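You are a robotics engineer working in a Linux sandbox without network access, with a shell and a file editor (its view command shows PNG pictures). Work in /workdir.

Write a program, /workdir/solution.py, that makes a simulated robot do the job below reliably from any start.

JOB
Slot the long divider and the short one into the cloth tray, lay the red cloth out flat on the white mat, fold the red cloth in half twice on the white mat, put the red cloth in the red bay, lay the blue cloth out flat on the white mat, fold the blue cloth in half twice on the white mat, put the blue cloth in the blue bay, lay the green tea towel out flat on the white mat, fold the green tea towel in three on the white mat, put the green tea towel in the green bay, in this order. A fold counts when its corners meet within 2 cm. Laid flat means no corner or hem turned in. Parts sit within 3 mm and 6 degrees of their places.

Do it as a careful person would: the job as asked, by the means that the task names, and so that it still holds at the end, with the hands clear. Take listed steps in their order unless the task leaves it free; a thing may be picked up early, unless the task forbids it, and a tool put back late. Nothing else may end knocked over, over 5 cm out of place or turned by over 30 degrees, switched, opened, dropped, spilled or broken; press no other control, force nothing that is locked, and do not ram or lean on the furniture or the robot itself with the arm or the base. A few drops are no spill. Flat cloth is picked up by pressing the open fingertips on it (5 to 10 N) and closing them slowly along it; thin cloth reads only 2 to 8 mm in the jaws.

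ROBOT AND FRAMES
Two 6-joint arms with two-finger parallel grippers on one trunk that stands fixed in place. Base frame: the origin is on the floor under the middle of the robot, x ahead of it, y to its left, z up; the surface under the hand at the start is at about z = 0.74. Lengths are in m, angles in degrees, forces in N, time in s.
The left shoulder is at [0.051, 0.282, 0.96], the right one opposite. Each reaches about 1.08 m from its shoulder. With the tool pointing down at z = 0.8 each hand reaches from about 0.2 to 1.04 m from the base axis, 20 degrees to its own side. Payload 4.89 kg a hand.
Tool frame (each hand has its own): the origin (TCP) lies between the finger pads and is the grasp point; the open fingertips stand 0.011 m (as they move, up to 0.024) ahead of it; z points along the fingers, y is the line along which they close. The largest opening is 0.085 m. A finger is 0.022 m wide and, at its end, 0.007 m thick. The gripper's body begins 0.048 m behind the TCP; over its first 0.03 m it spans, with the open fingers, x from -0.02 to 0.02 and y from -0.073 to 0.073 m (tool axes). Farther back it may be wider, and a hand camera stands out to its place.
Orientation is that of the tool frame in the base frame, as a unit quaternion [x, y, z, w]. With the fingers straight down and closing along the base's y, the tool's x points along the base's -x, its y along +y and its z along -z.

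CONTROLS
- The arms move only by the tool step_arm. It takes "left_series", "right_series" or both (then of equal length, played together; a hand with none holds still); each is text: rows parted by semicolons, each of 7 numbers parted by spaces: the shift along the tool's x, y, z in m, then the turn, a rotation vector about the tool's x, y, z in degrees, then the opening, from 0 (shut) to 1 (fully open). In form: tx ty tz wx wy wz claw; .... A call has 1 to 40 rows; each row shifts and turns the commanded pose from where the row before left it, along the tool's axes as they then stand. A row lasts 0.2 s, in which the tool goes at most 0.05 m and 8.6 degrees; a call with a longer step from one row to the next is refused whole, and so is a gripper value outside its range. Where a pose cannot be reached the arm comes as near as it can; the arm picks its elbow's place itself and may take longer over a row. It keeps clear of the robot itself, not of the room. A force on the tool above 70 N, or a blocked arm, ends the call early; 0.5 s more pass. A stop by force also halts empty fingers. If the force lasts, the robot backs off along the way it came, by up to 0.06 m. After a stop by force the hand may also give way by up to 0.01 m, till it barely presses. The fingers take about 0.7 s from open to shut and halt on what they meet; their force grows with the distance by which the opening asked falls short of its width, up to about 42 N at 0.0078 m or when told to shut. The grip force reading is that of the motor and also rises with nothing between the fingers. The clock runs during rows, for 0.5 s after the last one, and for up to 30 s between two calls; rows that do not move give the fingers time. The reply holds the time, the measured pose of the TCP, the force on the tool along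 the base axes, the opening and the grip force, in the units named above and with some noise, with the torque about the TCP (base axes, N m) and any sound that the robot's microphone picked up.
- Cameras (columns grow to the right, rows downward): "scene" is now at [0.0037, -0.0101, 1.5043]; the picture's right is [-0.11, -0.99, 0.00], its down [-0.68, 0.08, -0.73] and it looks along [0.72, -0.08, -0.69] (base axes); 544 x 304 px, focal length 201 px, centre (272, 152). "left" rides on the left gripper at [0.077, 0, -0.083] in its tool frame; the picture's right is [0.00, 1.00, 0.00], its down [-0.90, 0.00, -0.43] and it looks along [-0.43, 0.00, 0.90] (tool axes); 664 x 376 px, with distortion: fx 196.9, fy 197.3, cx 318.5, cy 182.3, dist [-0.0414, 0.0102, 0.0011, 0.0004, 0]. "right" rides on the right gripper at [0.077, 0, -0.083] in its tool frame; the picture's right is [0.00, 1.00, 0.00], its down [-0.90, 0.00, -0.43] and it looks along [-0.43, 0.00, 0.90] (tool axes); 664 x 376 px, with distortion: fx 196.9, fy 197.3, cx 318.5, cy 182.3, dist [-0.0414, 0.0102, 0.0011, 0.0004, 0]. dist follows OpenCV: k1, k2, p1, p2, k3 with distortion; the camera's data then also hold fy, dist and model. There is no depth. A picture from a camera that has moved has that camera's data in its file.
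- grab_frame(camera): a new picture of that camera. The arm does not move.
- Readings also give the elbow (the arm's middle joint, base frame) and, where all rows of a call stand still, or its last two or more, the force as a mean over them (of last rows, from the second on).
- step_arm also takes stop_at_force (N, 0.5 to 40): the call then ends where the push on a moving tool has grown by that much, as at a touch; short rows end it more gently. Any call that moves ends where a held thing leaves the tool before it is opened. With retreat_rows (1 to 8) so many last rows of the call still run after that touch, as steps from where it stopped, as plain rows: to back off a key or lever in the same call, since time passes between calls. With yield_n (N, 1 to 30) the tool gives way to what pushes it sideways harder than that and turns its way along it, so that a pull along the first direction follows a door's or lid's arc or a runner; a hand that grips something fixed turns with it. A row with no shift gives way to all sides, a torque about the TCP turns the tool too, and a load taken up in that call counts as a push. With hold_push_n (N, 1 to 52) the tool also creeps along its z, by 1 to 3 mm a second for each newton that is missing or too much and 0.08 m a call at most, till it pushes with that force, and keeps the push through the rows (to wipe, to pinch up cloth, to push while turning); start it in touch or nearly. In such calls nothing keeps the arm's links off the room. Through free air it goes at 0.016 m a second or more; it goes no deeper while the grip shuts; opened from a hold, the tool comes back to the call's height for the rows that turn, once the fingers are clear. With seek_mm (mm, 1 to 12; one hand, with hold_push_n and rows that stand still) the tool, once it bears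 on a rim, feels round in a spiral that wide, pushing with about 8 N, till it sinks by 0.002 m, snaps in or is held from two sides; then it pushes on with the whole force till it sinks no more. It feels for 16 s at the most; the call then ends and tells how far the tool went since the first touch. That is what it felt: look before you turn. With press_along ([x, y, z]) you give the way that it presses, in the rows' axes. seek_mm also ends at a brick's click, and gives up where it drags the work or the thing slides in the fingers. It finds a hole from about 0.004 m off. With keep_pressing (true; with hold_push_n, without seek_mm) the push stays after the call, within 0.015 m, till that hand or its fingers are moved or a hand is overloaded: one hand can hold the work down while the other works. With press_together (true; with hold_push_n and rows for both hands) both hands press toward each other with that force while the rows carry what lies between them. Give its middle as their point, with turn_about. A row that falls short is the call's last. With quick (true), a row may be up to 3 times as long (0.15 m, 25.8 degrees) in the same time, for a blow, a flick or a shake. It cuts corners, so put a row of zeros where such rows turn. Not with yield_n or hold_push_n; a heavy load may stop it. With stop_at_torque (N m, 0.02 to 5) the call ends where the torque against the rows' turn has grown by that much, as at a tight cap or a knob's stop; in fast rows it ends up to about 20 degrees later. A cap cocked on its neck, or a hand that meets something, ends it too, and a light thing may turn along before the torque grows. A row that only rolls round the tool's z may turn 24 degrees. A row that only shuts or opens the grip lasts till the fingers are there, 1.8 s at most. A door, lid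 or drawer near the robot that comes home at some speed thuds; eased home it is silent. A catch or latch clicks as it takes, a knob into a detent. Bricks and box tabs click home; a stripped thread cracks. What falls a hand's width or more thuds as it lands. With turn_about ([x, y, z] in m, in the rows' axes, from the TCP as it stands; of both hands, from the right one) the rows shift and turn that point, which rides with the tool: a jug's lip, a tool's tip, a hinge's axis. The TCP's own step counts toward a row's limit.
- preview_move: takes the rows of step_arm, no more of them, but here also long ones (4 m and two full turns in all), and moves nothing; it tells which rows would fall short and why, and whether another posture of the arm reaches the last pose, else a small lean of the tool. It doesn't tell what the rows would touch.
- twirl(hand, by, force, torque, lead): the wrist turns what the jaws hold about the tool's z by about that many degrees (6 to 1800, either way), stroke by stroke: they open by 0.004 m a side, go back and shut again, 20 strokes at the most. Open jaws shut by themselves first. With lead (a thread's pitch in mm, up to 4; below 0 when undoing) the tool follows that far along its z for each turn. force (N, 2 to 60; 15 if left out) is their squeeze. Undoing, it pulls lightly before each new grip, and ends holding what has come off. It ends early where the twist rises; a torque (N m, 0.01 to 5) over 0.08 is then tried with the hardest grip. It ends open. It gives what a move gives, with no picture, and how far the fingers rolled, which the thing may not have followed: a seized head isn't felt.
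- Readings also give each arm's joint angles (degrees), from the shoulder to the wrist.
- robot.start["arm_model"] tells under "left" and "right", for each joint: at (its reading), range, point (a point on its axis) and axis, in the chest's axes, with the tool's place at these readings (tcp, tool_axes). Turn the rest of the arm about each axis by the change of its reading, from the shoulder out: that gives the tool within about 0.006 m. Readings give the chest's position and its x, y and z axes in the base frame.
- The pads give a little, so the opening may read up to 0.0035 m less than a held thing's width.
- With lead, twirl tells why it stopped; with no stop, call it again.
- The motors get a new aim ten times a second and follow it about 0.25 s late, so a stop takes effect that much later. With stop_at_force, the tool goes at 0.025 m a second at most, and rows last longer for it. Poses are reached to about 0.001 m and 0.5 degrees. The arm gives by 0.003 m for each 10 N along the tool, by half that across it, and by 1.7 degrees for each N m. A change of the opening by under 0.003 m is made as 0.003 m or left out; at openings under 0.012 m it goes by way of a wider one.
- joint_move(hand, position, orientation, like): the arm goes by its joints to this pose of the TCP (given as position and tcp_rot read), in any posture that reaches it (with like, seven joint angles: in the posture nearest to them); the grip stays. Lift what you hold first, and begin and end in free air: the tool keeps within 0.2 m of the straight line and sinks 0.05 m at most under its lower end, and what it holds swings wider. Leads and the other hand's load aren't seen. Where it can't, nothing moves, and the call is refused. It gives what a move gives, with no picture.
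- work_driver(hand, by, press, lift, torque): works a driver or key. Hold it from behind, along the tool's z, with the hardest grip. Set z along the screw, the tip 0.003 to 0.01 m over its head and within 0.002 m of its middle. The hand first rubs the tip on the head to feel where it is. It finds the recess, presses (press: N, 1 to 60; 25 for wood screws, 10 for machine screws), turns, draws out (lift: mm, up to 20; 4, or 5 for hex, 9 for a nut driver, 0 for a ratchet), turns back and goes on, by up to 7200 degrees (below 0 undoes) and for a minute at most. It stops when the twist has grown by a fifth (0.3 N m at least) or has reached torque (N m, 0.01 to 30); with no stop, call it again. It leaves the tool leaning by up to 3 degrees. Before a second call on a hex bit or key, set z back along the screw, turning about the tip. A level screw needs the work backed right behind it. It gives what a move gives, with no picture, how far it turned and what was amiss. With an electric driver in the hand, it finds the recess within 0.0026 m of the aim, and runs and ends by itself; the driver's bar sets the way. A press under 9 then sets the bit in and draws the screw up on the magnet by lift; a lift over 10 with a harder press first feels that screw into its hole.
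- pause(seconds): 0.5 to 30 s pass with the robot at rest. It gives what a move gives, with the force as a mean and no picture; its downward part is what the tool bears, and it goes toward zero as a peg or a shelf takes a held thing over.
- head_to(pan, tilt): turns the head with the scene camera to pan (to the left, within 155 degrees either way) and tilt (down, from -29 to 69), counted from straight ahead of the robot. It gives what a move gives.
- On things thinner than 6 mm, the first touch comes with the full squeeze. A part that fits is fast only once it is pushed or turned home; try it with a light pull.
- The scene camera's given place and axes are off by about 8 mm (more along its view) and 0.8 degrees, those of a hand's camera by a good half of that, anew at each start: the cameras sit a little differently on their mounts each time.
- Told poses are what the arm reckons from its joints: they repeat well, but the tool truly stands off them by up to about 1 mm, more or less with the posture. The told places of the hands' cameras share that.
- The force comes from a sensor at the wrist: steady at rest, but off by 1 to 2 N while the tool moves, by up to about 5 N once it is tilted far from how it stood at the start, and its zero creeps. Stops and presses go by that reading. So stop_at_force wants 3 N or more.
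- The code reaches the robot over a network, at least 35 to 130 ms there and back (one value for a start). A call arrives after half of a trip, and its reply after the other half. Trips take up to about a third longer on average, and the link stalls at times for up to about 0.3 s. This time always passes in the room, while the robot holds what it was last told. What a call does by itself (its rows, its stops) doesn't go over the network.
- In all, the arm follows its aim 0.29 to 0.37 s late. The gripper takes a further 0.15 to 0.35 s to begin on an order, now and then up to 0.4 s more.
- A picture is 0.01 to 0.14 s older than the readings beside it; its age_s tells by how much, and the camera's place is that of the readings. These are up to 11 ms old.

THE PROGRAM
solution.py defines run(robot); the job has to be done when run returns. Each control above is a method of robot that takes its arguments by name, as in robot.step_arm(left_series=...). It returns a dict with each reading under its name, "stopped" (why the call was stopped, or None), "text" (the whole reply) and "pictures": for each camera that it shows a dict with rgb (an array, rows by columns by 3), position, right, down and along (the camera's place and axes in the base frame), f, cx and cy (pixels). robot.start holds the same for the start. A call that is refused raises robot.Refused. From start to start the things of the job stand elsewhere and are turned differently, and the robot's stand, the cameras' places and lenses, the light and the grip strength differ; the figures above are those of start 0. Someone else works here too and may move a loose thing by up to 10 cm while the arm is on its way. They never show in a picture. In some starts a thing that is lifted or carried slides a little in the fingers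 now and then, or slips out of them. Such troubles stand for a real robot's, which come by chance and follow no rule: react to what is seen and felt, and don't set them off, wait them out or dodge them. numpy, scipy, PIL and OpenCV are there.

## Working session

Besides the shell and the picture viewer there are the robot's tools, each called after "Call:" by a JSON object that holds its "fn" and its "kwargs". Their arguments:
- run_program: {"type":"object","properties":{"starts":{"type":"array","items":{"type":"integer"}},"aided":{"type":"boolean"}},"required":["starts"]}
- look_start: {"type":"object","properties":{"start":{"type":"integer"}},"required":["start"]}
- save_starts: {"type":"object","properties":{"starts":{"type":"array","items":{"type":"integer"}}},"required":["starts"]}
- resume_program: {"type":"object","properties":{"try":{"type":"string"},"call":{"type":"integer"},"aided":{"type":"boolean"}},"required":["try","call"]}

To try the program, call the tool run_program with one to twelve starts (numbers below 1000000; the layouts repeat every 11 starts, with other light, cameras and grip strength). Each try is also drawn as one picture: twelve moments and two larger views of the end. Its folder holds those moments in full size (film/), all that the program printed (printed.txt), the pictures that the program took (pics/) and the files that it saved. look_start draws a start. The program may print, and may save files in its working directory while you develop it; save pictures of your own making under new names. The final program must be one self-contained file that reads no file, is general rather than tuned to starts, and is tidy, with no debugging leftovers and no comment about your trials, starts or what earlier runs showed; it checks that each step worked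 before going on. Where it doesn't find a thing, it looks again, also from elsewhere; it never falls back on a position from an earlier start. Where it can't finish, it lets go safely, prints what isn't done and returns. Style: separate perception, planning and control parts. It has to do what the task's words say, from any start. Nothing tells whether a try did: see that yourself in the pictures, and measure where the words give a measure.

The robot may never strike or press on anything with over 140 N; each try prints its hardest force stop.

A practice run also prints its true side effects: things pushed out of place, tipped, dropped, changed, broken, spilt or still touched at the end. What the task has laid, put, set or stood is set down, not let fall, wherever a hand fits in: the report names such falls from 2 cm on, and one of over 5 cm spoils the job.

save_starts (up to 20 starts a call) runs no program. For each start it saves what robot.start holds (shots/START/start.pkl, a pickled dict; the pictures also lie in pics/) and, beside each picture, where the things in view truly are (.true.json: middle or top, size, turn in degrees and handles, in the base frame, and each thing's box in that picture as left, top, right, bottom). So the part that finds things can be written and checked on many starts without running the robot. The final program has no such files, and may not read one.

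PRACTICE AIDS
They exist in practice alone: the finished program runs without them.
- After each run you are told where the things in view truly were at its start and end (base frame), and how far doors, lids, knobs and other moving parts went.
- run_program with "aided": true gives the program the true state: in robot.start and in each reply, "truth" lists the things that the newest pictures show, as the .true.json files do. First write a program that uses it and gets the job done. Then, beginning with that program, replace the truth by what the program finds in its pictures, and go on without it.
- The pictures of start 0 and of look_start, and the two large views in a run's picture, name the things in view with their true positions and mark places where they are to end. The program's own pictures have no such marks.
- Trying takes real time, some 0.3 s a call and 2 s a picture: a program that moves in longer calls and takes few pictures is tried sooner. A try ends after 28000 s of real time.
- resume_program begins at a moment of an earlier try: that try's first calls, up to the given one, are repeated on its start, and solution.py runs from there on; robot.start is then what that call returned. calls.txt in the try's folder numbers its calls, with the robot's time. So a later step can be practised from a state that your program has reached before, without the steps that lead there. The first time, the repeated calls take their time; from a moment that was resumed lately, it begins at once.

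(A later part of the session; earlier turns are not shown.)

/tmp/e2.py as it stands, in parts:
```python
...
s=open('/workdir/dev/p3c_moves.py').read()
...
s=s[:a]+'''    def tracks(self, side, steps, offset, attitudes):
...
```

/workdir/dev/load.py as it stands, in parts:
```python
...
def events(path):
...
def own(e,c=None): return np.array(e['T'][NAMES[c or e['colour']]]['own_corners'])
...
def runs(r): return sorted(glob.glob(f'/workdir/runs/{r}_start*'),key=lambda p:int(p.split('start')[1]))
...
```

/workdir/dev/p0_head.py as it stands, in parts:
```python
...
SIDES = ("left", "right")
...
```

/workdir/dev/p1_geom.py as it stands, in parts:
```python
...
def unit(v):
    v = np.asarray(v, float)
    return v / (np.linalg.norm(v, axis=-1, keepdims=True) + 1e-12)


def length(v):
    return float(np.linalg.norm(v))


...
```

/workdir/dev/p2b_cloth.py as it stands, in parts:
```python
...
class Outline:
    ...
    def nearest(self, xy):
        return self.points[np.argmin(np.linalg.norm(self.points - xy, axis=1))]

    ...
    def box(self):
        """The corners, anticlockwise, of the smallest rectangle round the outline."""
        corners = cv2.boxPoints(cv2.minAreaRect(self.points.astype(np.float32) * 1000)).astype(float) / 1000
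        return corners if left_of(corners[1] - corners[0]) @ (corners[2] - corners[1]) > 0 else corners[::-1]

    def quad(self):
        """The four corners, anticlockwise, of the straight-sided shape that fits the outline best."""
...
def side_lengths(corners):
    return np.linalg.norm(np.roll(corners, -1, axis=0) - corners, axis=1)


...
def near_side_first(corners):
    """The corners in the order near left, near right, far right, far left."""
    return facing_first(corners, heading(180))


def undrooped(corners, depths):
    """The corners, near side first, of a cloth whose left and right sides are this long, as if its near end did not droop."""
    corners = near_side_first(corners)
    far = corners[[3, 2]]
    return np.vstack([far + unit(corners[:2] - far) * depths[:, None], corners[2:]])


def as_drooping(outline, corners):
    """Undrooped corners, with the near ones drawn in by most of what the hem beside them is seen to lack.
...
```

View /workdir/v/a.png

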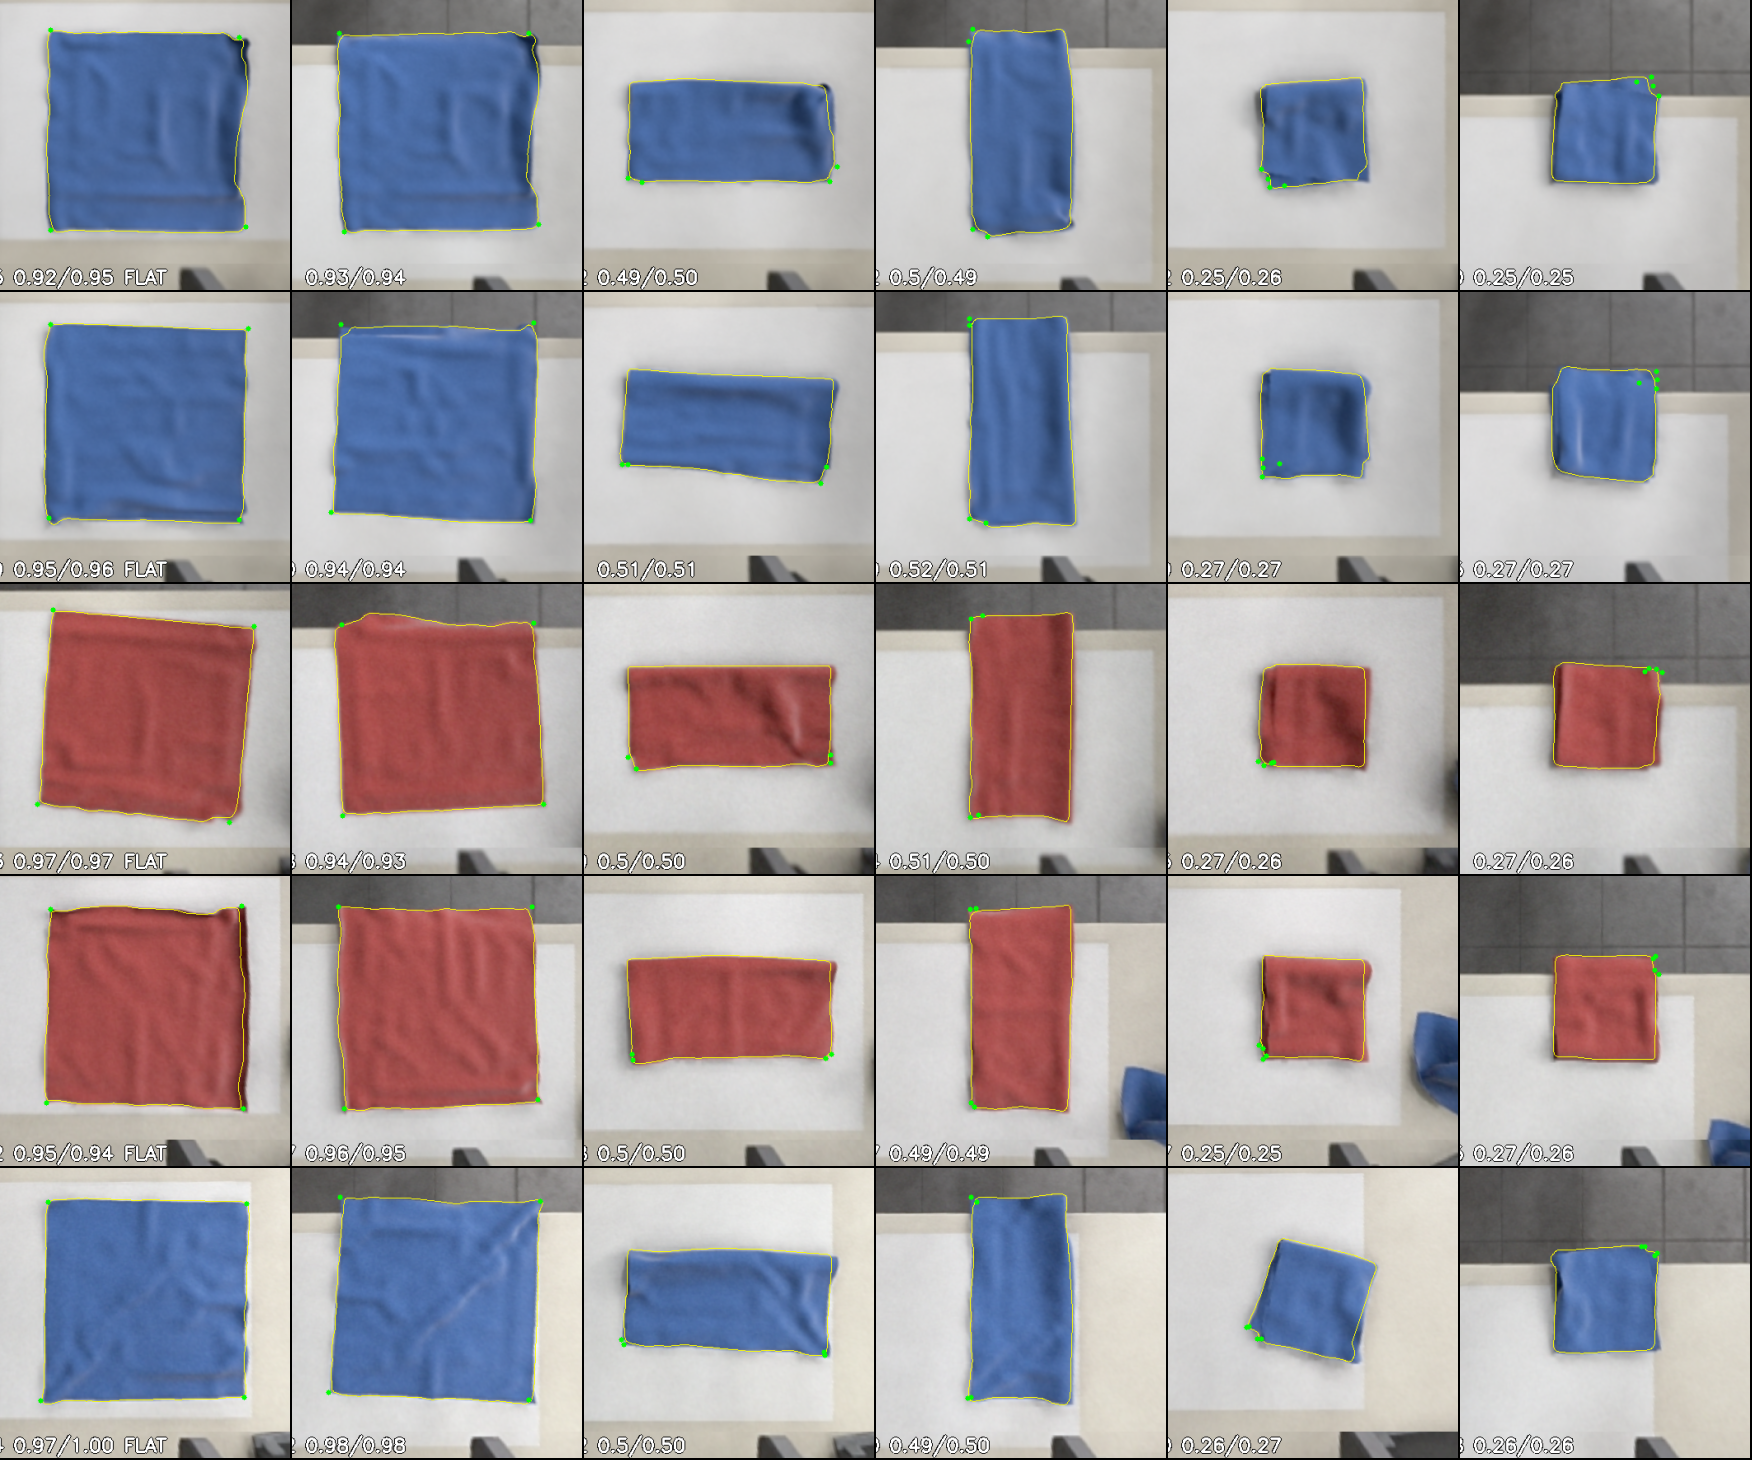

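```bash
cd /workdir; cat > /tmp/t54.py <<'E'
exec(open('/workdir/dev/load.py').read())
class O(Outline):
    def __init__(s,p):
        p=np.vstack([p,p[:1]]); t=np.arange(0,len(p)-1,1/3); s.points=np.stack([np.interp(t,np.arange(len(p)),p[:,k]) for k in(0,1)],-1)
mm=lambda v:np.round(np.asarray(v)*1000).astype(int).tolist()
def local(o,q,lo,hi):
    out=q.copy()
    for k in range(4):
        a,b=unit(q[k-3]-q[k]),unit(q[k-1]-q[k]); uv=(o.points-q[k])@np.linalg.inv(np.array([a,b]))
        off=[]
        for j in(0,1):
            m=(uv[:,j]>lo)&(uv[:,j]<hi)&(abs(uv[:,1-j])<0.025)&(abs(uv[:,1-j])<uv[:,j])
            off.append(np.median(uv[m,1-j]) if m.any() else 0)
        out[k]=q[k]+off[0]*b+off[1]*a
    return out
R={}; H=[]
for run in ('040','041','048'):
  for f in runs(run):
    E=events(f)
    for i,e in enumerate(E):
        if e['ev']=='scoop' and e['layers']==1 and e['rows']!=10:
            pre=[x for x in E[:i] if x['ev']=='view'][-1]; o=O(pre['points']); q=near_side_first(o.quad()); c=own(pre)
            for name,est in (('quad',q),('l8-25',local(o,q,.008,.025)),('l12-35',local(o,q,.012,.035)),('l20-50',local(o,q,.02,.05))):
                for k in(2,3):
                    j=np.argmin(np.linalg.norm(c[:,:2]-q[k],axis=1)); d=c[j,:2]-est[k]
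                    if length(d)<0.04: R.setdefault(name,[]).append([d[0],d[1]*(1 if k==3 else -1),c[j,2]-.742])
            if run=='048' and e['stage'] in('fold1','smooth1') and e['ok']:
                h=[x for x in E[i:] if x['ev']=='held'][0]; ch=own(h)
                V=[x for x in E[:i] if x['ev']=='view' and x['points'][:,0].min()>0.575][-1]; depth=side_lengths(O(V['points']).quad()).mean()
                u=undrooped(q,np.array([depth,depth])); ad=as_drooping(o,u); l=local(o,q,.008,.03)
                for k,hand in enumerate(SIDES):
                    j=np.argmin(np.linalg.norm(ch[:,:2]-u[k],axis=1)); H.append([0.572-ch[j,0],0.572-u[k,0],0.572-ad[k,0],0.572-l[k,0],0.572-c[j,0],c[j,2]-.742,k])
for n,a in R.items():
    a=np.array(a)*1000
    for nm,m in (('low',a[:,2]<5),('high',a[:,2]>=5)): print(n,nm,m.sum(),'mean',a[m,:2].mean(0).round(1),'sd',a[m,:2].std(0).round(1),'max',abs(a[m,:2]-a[m,:2].mean(0)).max(0).round())
H=np.array(H)*1000; print(len(H))
for k,n in ((1,'undrooped'),(2,'as_drooping'),(3,'seen local'),(4,'true before')): d=H[:,0]-H[:,k]; print(n,d.mean().round(1),d.std().round(1),np.percentile(d,[0,10,50,90,100]).round())
print('const',H[:,0].mean(),H[:,0].std())
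A=np.c_[H[:,[1,3]],np.ones(len(H))]; x=np.linalg.lstsq(A,H[:,0],rcond=None)[0]; print(x,(A@x-H[:,0]).std())
print(H[np.argsort(H[:,0])][:,:6].round().astype(int).T)
E
python3 /tmp/t54.py
```

```text
quad low 57 mean [-0.   0.1] sd [3.1 3.6] max [11. 17.]
quad high 71 mean [-2.5 -1.8] sd [4.7 4.7] max [12. 20.]
l8-25 low 57 mean [0.4 0. ] sd [3.  2.2] max [10.  8.]
l8-25 high 71 mean [-2.8 -1. ] sd [3.9 4.4] max [11. 14.]
l12-35 low 57 mean [ 0.3 -0.1] sd [3.2 2.7] max [13.  9.]
l12-35 high 71 mean [-2.6 -1. ] sd [4.2 4.7] max [12. 17.]
l20-50 low 57 mean [ 0.1 -0.1] sd [3.2 2.9] max [13.  9.]
l20-50 high 71 mean [-2.4 -1.1] sd [4.3 4.9] max [13. 20.]
60
undrooped -1.0 4.9 [-15.  -7.  -0.   5.  12.]
as_drooping 1.1 3.5 [-6. -2.  1.  5. 13.]
seen local 1.6 3.9 [-7. -3.  1.  6. 15.]
true before 1.3 4.6 [-8. -3.  0.  7. 18.]
const 16.683333333333238 4.076320508606858
[0.276 0.51  4.148] 3.2629298913476577
[[  4  10  10  12  12  12  12  12  13  13  13  13  14  14  14  15  15  15  15  15  15  16  16  16  16  16  16  16  16  16  17  17  17  17  17  17  18  18  18  18  18  18  19  19  19  19  19  19  19
   19  19  20  21  21  21  22  22  24  25  32]
 [ 19  12  13  13  15  19  27  11  17  16  14  14  24  12  23  12  15  11  15  14  16  25  16  24  19  14  14  18  21  21  17  20  16  17  20  15  18  11  12  12  16  20  14  19  12  17  20  18  25
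   20  21  20  27  20  16  22  26  12  20  29]
 [ 10  13  14  11  12  16  12  12  10  13  14  15  14  11  11  12  16  13  16  15  20  20  15  16  18  14  11  15  17  17  17  18  16  19  18  16  18  15  13  16  20  16   9  14  16  17  15  13  20
   21  15  17  16  20  19  20  20  13  24  19]
 [  9  13  15  10  11  14   6  12   8  11  13  14  11  10   8  11  15  12  16  14  22  19  16  13  18  15  10  13  16  15  16  17  16  20  18  16  18  20  13  18  21  15  11  14  21  17  14  12  19
   21  13  16  13  20  20  19  19  12  25  17]
 [ 12  11   9  10  11  16   8  12  -5  12   6  12  12  12  15  15  12  14  12  15  17  17  16  21  18  13   9  20  20  17  20  15  14  19  15  19  17  19  15  21  18  16   6   8  22  19  16  12  20
   19  17  18  17  23  22  22  22  19  26  16]
 [-11  -2  15   7  -1  -1 -23  -2  13  -8  15  -9   3  -8 -18  -8  12  10  -8   4  -6 -10  -2  -4  -2  -7 -13   7   5 -11   5  -9 -10   5  -9   8  -8   6  12  11   2  -6 -15  22   6  -9 -11 -16  -7
   -6 -14  -8 -12  -2   4  -7 -11  -3   8 -19]]
```

```bash
cd /workdir; cat > /tmp/t55.py <<'E'
exec(open('/workdir/dev/load.py').read())
mm=lambda v:np.round(np.asarray(v)*1000).astype(int).tolist()
for stage in ('fold1','fold2'):
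 out=[]
 for run in sys.argv[1:]:
  for f in runs(run):
    E=events(f)
    for i,e in enumerate(E):
        if e['ev']=='scoop' and e['ok'] and e['colour']!='green' and e['stage']==stage:
            a=[x for x in E[i:] if x['ev']=='view']
            if not a: continue
            c=own(a[0]); pre=[x for x in E[:i] if x['ev']=='view'][-1]; c0=own(pre); ch=own([x for x in E[i:] if x['ev']=='held'][0])
            top=c0[:,0]<np.sort(c0[:,0])[1]+1e-6; s=''
            if stage=='fold1':
                for sg in(1,-1):
                    side=(c0[:,1]-c0[:,1].mean())*sg>0; T=np.flatnonzero(side&top)[0]; B=np.flatnonzero(side&~top)[0]
                    s+=f" | Bscoop {mm((ch-c0)[B,:2])} Bfold {mm((c-ch)[B,:2])} T-B0 {mm(c[T,:2]-c0[B,:2])} T-B {mm((c[T]-c[B])[:2])}"
            else:
                s+=f" far moved {mm((c-c0)[~top,:2])} near-far0 {mm(c[top,:2]-c0[~top,:2].mean(0))} gaps near {mm(np.diff(c0[top],axis=0)[0])} {mm(np.diff(ch[top],axis=0)[0])} {mm(np.diff(c[top],axis=0)[0])} far {mm(np.diff(c0[~top],axis=0)[0])} {mm(np.diff(c[~top],axis=0)[0])}"
            out.append((''.join(k for k in ('AB' if stage=='fold1' else 'AC') if e['var'].get(k)).ljust(2),f[-2:],e['colour'][0],s.replace(',','')))
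 for o in sorted(out): print(*o)
E
python3 /tmp/t55.py 048
```

```text
   22 r  | Bscoop [0 0] Bfold [7 0] T-B0 [-5 0] T-B [-12 0] | Bscoop [0 0] Bfold [12 -7] T-B0 [14 -14] T-B [2 -7]
   26 b  | Bscoop [0 0] Bfold [1 0] T-B0 [-7 5] T-B [-8 5] | Bscoop [0 0] Bfold [4 -1] T-B0 [-2 -3] T-B [-6 -2]
   30 r  | Bscoop [0 0] Bfold [2 0] T-B0 [-4 9] T-B [-6 9] | Bscoop [0 0] Bfold [4 1] T-B0 [-8 0] T-B [-12 -1]
   33 r  | Bscoop [-3 5] Bfold [-16 2] T-B0 [-193 -128] T-B [-174 -135] | Bscoop [-1 4] Bfold [34 8] T-B0 [5 2] T-B [-28 -10]
   40 b  | Bscoop [0 0] Bfold [3 -1] T-B0 [1 -3] T-B [-2 -2] | Bscoop [0 0] Bfold [2 0] T-B0 [-3 -6] T-B [-5 -6]
A  22 b  | Bscoop [0 0] Bfold [-5 4] T-B0 [13 -5] T-B [18 -9] | Bscoop [0 0] Bfold [5 3] T-B0 [0 -14] T-B [-5 -17]
A  25 r  | Bscoop [0 0] Bfold [3 -1] T-B0 [-5 -2] T-B [-8 -1] | Bscoop [0 0] Bfold [-5 -5] T-B0 [0 4] T-B [5 9]
A  26 r  | Bscoop [0 0] Bfold [5 -1] T-B0 [-5 1] T-B [-10 2] | Bscoop [0 0] Bfold [0 -1] T-B0 [-2 0] T-B [-2 1]
A  35 b  | Bscoop [0 0] Bfold [-2 6] T-B0 [1 1] T-B [3 -5] | Bscoop [1 0] Bfold [7 4] T-B0 [5 -2] T-B [-3 -6]
A  35 r  | Bscoop [0 0] Bfold [-5 0] T-B0 [-4 -1] T-B [1 -1] | Bscoop [-1 -1] Bfold [2 3] T-B0 [-9 3] T-B [-10 1]
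A  36 r  | Bscoop [0 0] Bfold [7 -2] T-B0 [10 5] T-B [3 7] | Bscoop [0 -1] Bfold [-4 -3] T-B0 [4 -5] T-B [8 -1]
A  40 r  | Bscoop [0 0] Bfold [2 2] T-B0 [0 4] T-B [-2 2] | Bscoop [0 0] Bfold [3 1] T-B0 [1 -7] T-B [-2 -8]
AB 24 r  | Bscoop [0 0] Bfold [12 -1] T-B0 [7 6] T-B [-5 7] | Bscoop [0 0] Bfold [-4 -1] T-B0 [3 0] T-B [7 1]
AB 27 r  | Bscoop [-2 2] Bfold [7 -3] T-B0 [15 -1] T-B [10 0] | Bscoop [-1 0] Bfold [-5 -3] T-B0 [8 7] T-B [14 10]
AB 30 b  | Bscoop [0 0] Bfold [4 2] T-B0 [-2 4] T-B [-6 2] | Bscoop [0 -1] Bfold [0 0] T-B0 [-1 0] T-B [-1 1]
AB 31 b  | Bscoop [0 0] Bfold [2 1] T-B0 [6 2] T-B [4 1] | Bscoop [0 0] Bfold [-4 -2] T-B0 [2 1] T-B [6 3]
AB 31 r  | Bscoop [0 0] Bfold [2 5] T-B0 [1 6] T-B [-1 1] | Bscoop [0 0] Bfold [-4 0] T-B0 [-3 3] T-B [1 3]
AB 32 b  | Bscoop [-3 5] Bfold [0 1] T-B0 [17 -1] T-B [20 -7] | Bscoop [1 6] Bfold [3 1] T-B0 [4 0] T-B [0 -7]
AB 32 r  | Bscoop [0 0] Bfold [7 5] T-B0 [2 9] T-B [-5 4] | Bscoop [0 0] Bfold [1 1] T-B0 [5 -3] T-B [4 -4]
B  36 b  | Bscoop [-2 5] Bfold [1 1] T-B0 [8 -4] T-B [9 -10] | Bscoop [-1 5] Bfold [5 2] T-B0 [4 9] T-B [0 2]
   30 r  far moved [[0 -1] [0 -1]] near-far0 [[5 12] [5 3]] gaps near [-1 -11 -4] [1 -11 -1] [0 -9 3] far [-8 -6 -8] [-8 -6 -2]
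   36 b  far moved [[10 -1] [15 2]] near-far0 [[13 3] [10 5]] gaps near [-1 0 -2] [4 3 -2] [-3 2 -1] far [-10 -8 9] [-5 -5 6]
A  22 b  far moved [[7 5] [8 3]] near-far0 [[-8 -14] [14 -4]] gaps near [-15 5 -1] [-17 7 7] [22 10 -2] far [-9 -18 0] [-8 -20 0]
A  24 r  far moved [[-4 -5] [-5 -4]] near-far0 [[7 2] [11 -2]] gaps near [1 -7 2] [-4 -6 3] [4 -4 -2] far [5 4 -3] [4 5 0]
A  26 r  far moved [[-6 4] [-5 4]] near-far0 [[-3 2] [0 2]] gaps near [-1 0 6] [-1 0 2] [3 0 -6] far [0 7 6] [1 7 5]
A  30 b  far moved [[1 4] [0 3]] near-far0 [[10 0] [15 2]] gaps near [-3 0 4] [-5 1 2] [5 2 -4] far [2 6 5] [1 5 1]
A  31 b  far moved [[-13 -7] [-13 -8]] near-far0 [[1 9] [1 4]] gaps near [-6 -7 11] [1 -3 1] [0 -5 -7] far [-1 4 -2] [-1 3 -2]
A  31 r  far moved [[-7 4] [-7 0]] near-far0 [[-2 -3] [-5 -3]] gaps near [-1 -1 11] [1 0 0] [-3 0 -7] far [-1 4 -2] [-1 0 -1]
A  35 b  far moved [[-7 -3] [-7 -3]] near-far0 [[-5 -1] [-3 6]] gaps near [-4 7 -3] [-2 7 2] [2 6 1] far [-5 1 2] [-5 1 2]
A  35 r  far moved [[-2 -5] [-1 -2]] near-far0 [[-4 -6] [-3 1]] gaps near [-1 9 7] [3 11 1] [1 6 -7] far [-2 -1 0] [-1 2 1]
AC 25 r  far moved [[-11 3] [-12 2]] near-far0 [[1 -3] [4 -1]] gaps near [-9 4 0] [-7 5 2] [3 2 -1] far [2 -8 -1] [1 -9 -2]
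AC 27 r  far moved [[2 7] [3 5]] near-far0 [[1 9] [-1 -7]] gaps near [4 -14 22] [6 -17 -3] [-2 -16 -13] far [3 -10 7] [4 -12 3]
AC 32 b  far moved [[-7 5] [-8 4]] near-far0 [[12 -6] [1 -5]] gaps near [8 0 0] [8 3 -3] [-11 1 2] far [-5 -20 -7] [-6 -21 -3]
AC 32 r  far moved [[14 -3] [13 -3]] near-far0 [[21 2] [25 -1]] gaps near [-5 -4 3] [-5 -2 3] [4 -2 -3] far [2 5 0] [1 5 1]
AC 36 r  far moved [[6 3] [5 4]] near-far0 [[6 -2] [5 7]] gaps near [2 10 -7] [0 12 0] [-1 9 7] far [3 -2 1] [2 -1 1]
AC 40 r  far moved [[-5 -11] [-4 -7]] near-far0 [[5 -3] [-2 -2]] gaps near [9 -1 -5] [7 -1 -5] [-7 1 8] far [1 3 12] [2 7 5]
C  22 r  far moved [[40 1] [44 0]] near-far0 [[40 0] [33 0]] gaps near [6 1 -2] [7 -1 -4] [-7 0 2] far [-3 6 11] [1 5 4]
C  26 b  far moved [[13 3] [15 1]] near-far0 [[6 -2] [10 2]] gaps near [-3 7 11] [-2 6 1] [4 3 0] far [4 7 8] [6 5 2]
C  40 b  far moved [[2 0] [3 0]] near-far0 [[-1 -2] [6 2]] gaps near [-7 6 6] [-8 4 5] [7 4 -6] far [-3 2 2] [-2 2 2]
```

```bash
cd /workdir; cat > /tmp/t56.py <<'E'
exec(open('/tmp/t54.py').read().split('R={}')[0])
def feats(o):
    q=near_side_first(o.quad()); l=local(o,q,.008,.025); b=near_side_first(o.box()); s=side_lengths(l); sb=side_lengths(b)
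    notch=[length(p-o.nearest(p)) for p in b]
    return f"box {mm(sb[:2])} sides {mm(s)} diag {mm(length(l[0]-l[2])-length(l[1]-l[3]))} notch {mm(notch)}".replace(',','')
for stage,layers in (('1',1),('2',2)):
 out=[]
 for run in ('040','048'):
  for f in runs(run):
    E=events(f)
    for i,e in enumerate(E):
        if e['ev']=='scoop' and e['ok'] and e['colour']!='green' and e['layers']==layers and (e.get('stage')=='fold'+stage or run=='040' and e['rows']==7):
            a=[x for x in E[i:] if x['ev']=='view']
            if not a: continue
            c=own(a[0]); D=np.linalg.norm(c[:,None,:2]-c[None,:,:2],axis=2); D3=np.linalg.norm(c[:,None]-c[None],axis=2)
            out.append((mm(D[D<0.1].max()),mm(D3[D<0.1].max()),run,f[-2:],e['colour'][0],feats(O(a[0]['points']))))
 print(stage)
 for o in sorted(out)[::-1]:
    if o[2]=='048' or o[0]>18: print(*o)
E
python3 /tmp/t56.py
```

```text
1
30 30 048 33 r box [252 192] sides [208 125 247 168] diag -17 notch [51 61 7 4]
22 24 040 30 b box [247 130] sides [244 130 244 122] diag -1 notch [6 4 5 9]
21 22 048 32 b box [254 128] sides [250 115 248 128] diag 5 notch [3 7 11 11]
21 21 040 19 b box [249 127] sides [250 122 239 125] diag -5 notch [5 7 10 7]
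20 23 040 23 b box [247 126] sides [246 122 241 121] diag 2 notch [6 5 6 9]
20 20 048 22 b box [251 126] sides [237 122 249 115] diag -10 notch [16 7 7 11]
19 21 040 15 b box [250 125] sides [249 122 245 120] diag 4 notch [5 5 5 4]
19 20 040 14 r box [246 124] sides [246 119 238 120] diag 2 notch [6 6 6 8]
17 20 048 27 r box [247 127] sides [246 126 242 121] diag 1 notch [4 2 8 8]
13 16 048 36 b box [251 123] sides [251 121 245 122] diag 2 notch [3 4 8 9]
12 22 048 22 r box [249 125] sides [249 124 243 117] diag 2 notch [9 5 3 6]
12 13 048 30 r box [247 122] sides [246 117 245 118] diag -1 notch [5 6 4 5]
10 14 048 25 r box [248 126] sides [247 120 243 120] diag 4 notch [7 6 8 6]
10 12 048 26 r box [247 124] sides [246 121 246 121] diag -1 notch [5 5 4 5]
10 11 048 35 r box [248 125] sides [246 121 245 124] diag 1 notch [3 6 5 6]
9 12 048 26 b box [249 127] sides [249 123 241 123] diag 6 notch [5 6 4 8]
9 9 048 24 r box [247 129] sides [247 126 242 119] diag -7 notch [11 4 6 8]
8 12 048 40 r box [247 123] sides [245 115 246 117] diag 6 notch [5 10 3 8]
8 11 048 40 b box [251 125] sides [247 123 249 121] diag 2 notch [5 6 4 5]
8 11 048 36 r box [250 126] sides [250 124 241 123] diag -1 notch [5 4 4 8]
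7 8 048 35 b box [249 126] sides [249 119 248 122] diag -2 notch [6 6 7 6]
7 7 048 31 b box [249 125] sides [248 114 247 124] diag 2 notch [4 10 8 3]
6 8 048 30 b box [247 126] sides [248 125 242 122] diag -4 notch [6 3 6 5]
6 6 048 32 r box [247 126] sides [247 123 242 121] diag -4 notch [5 4 5 4]
3 13 048 31 r box [249 128] sides [247 120 245 128] diag 4 notch [3 8 4 5]
2
34 35 048 22 b box [130 128] sides [125 127 120 122] diag 5 notch [3 9 11 14]
32 33 040 18 r box [127 127] sides [127 124 122 127] diag -2 notch [3 4 10 4]
29 30 040 19 b box [128 124] sides [127 122 125 121] diag 2 notch [4 4 9 5]
28 31 040 23 b box [125 127] sides [125 126 118 122] diag -4 notch [7 4 7 6]
26 26 048 32 b box [131 134] sides [123 133 129 123] diag -7 notch [15 8 4 10]
25 25 040 14 r box [129 125] sides [124 123 128 122] diag -7 notch [8 3 6 6]
23 24 048 31 b box [134 130] sides [123 125 129 126] diag 10 notch [5 13 13 5]
20 20 040 15 b box [127 124] sides [127 120 124 123] diag -4 notch [4 4 8 4]
19 21 048 27 r box [129 124] sides [124 122 125 119] diag 1 notch [6 9 8 3]
19 21 040 14 b box [125 124] sides [125 119 122 124] diag 2 notch [3 7 5 3]
18 19 048 30 r box [124 123] sides [124 122 122 120] diag 2 notch [3 4 5 7]
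18 18 048 25 r box [125 128] sides [122 118 123 127] diag 0 notch [5 5 10 7]
18 18 048 24 r box [128 123] sides [123 123 124 120] diag -5 notch [6 2 8 3]
15 17 048 30 b box [129 130] sides [126 127 125 129] diag 1 notch [5 5 6 10]
13 18 048 40 r box [125 128] sides [123 127 124 122] diag 0 notch [5 4 10 4]
13 14 048 32 r box [126 125] sides [125 123 124 123] diag -1 notch [4 3 5 3]
13 13 048 26 b box [129 126] sides [124 124 127 122] diag 4 notch [2 7 12 4]
11 11 048 35 b box [125 126] sides [122 119 123 127] diag 3 notch [4 9 6 4]
9 11 048 36 r box [124 125] sides [124 123 119 122] diag 1 notch [4 5 8 5]
9 10 048 22 r box [127 126] sides [125 124 125 122] diag 4 notch [4 5 5 5]
8 13 048 26 r box [126 125] sides [124 123 125 123] diag -2 notch [4 4 6 7]
8 10 048 40 b box [128 125] sides [125 122 125 123] diag 5 notch [3 7 7 6]
7 14 048 36 b box [126 126] sides [125 122 124 125] diag 0 notch [5 7 6 4]
7 11 048 31 r box [126 129] sides [125 119 123 129] diag 4 notch [3 7 5 9]
6 10 048 35 r box [125 124] sides [124 117 122 125] diag 0 notch [2 7 5 6]
```

```bash
cd /workdir; ls dev; wc -l dev/p*.py; cat dev/build.sh
```

```text
base0.py
build.sh
cz.py
dbg.py
devlib.py
draw.py
ed.py
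fake.py
fake2.py
fe.py
folds.py
fpics.py
fs.py
g.py
kin.py
l.sh
last.sh
load.py
look.sh
mkset.py
mont.py
odd.sh
old_p2b.py
old_p3b.py
old_p5.py
p0_head.py
p1_geom.py
p2_cam.py
p2b_cloth.py
p2c_bench.py
p2d_parts.py
p3_plan.py
p3a_parts.py
p3b_cloth.py
p3c_moves.py
p3c_rim.py
p3d_strategy.py
p4_ctl.py
p4b_mover.py
p4c_parts.py
p5_cloth.py
p6_job.py
pstat.py
res.sh
rows.py
seq.py
sq.sh
st.py
sum.sh
t1.py
t2.py
tw.py
x10.py
x11.py
x12.py
x13.py
x14.py
x15.py
x16.py
x17.py
x18.py
x19.py
x2.py
x20.py
x21.py
x22.py
x23.py
x24.py
x25.py
x26.py
x27.py
x3.py
x4.py
x5.py
x6.py
x7.py
x8.py
x9.py
xc.py
xe.py
xf.py
xv.py
zoom.py
    26 dev/p0_head.py
   153 dev/p1_geom.py
    90 dev/p2_cam.py
   202 dev/p2b_cloth.py
   139 dev/p2c_bench.py
   253 dev/p2d_parts.py
   128 dev/p3_plan.py
   199 dev/p3a_parts.py
   146 dev/p3b_cloth.py
   328 dev/p3c_moves.py
   160 dev/p3c_rim.py
   121 dev/p3d_strategy.py
   100 dev/p4_ctl.py
    82 dev/p4b_mover.py
   293 dev/p4c_parts.py
   368 dev/p5_cloth.py
    28 dev/p6_job.py
    26 dev/pstat.py
  2842 total
#!/bin/bash
# usage: build.sh [extra files]; the parts first, then the extras
cd /workdir; cat dev/p[0-9]*.py "$@" > solution.py; python3 -m py_compile solution.py && wc -l solution.py
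```

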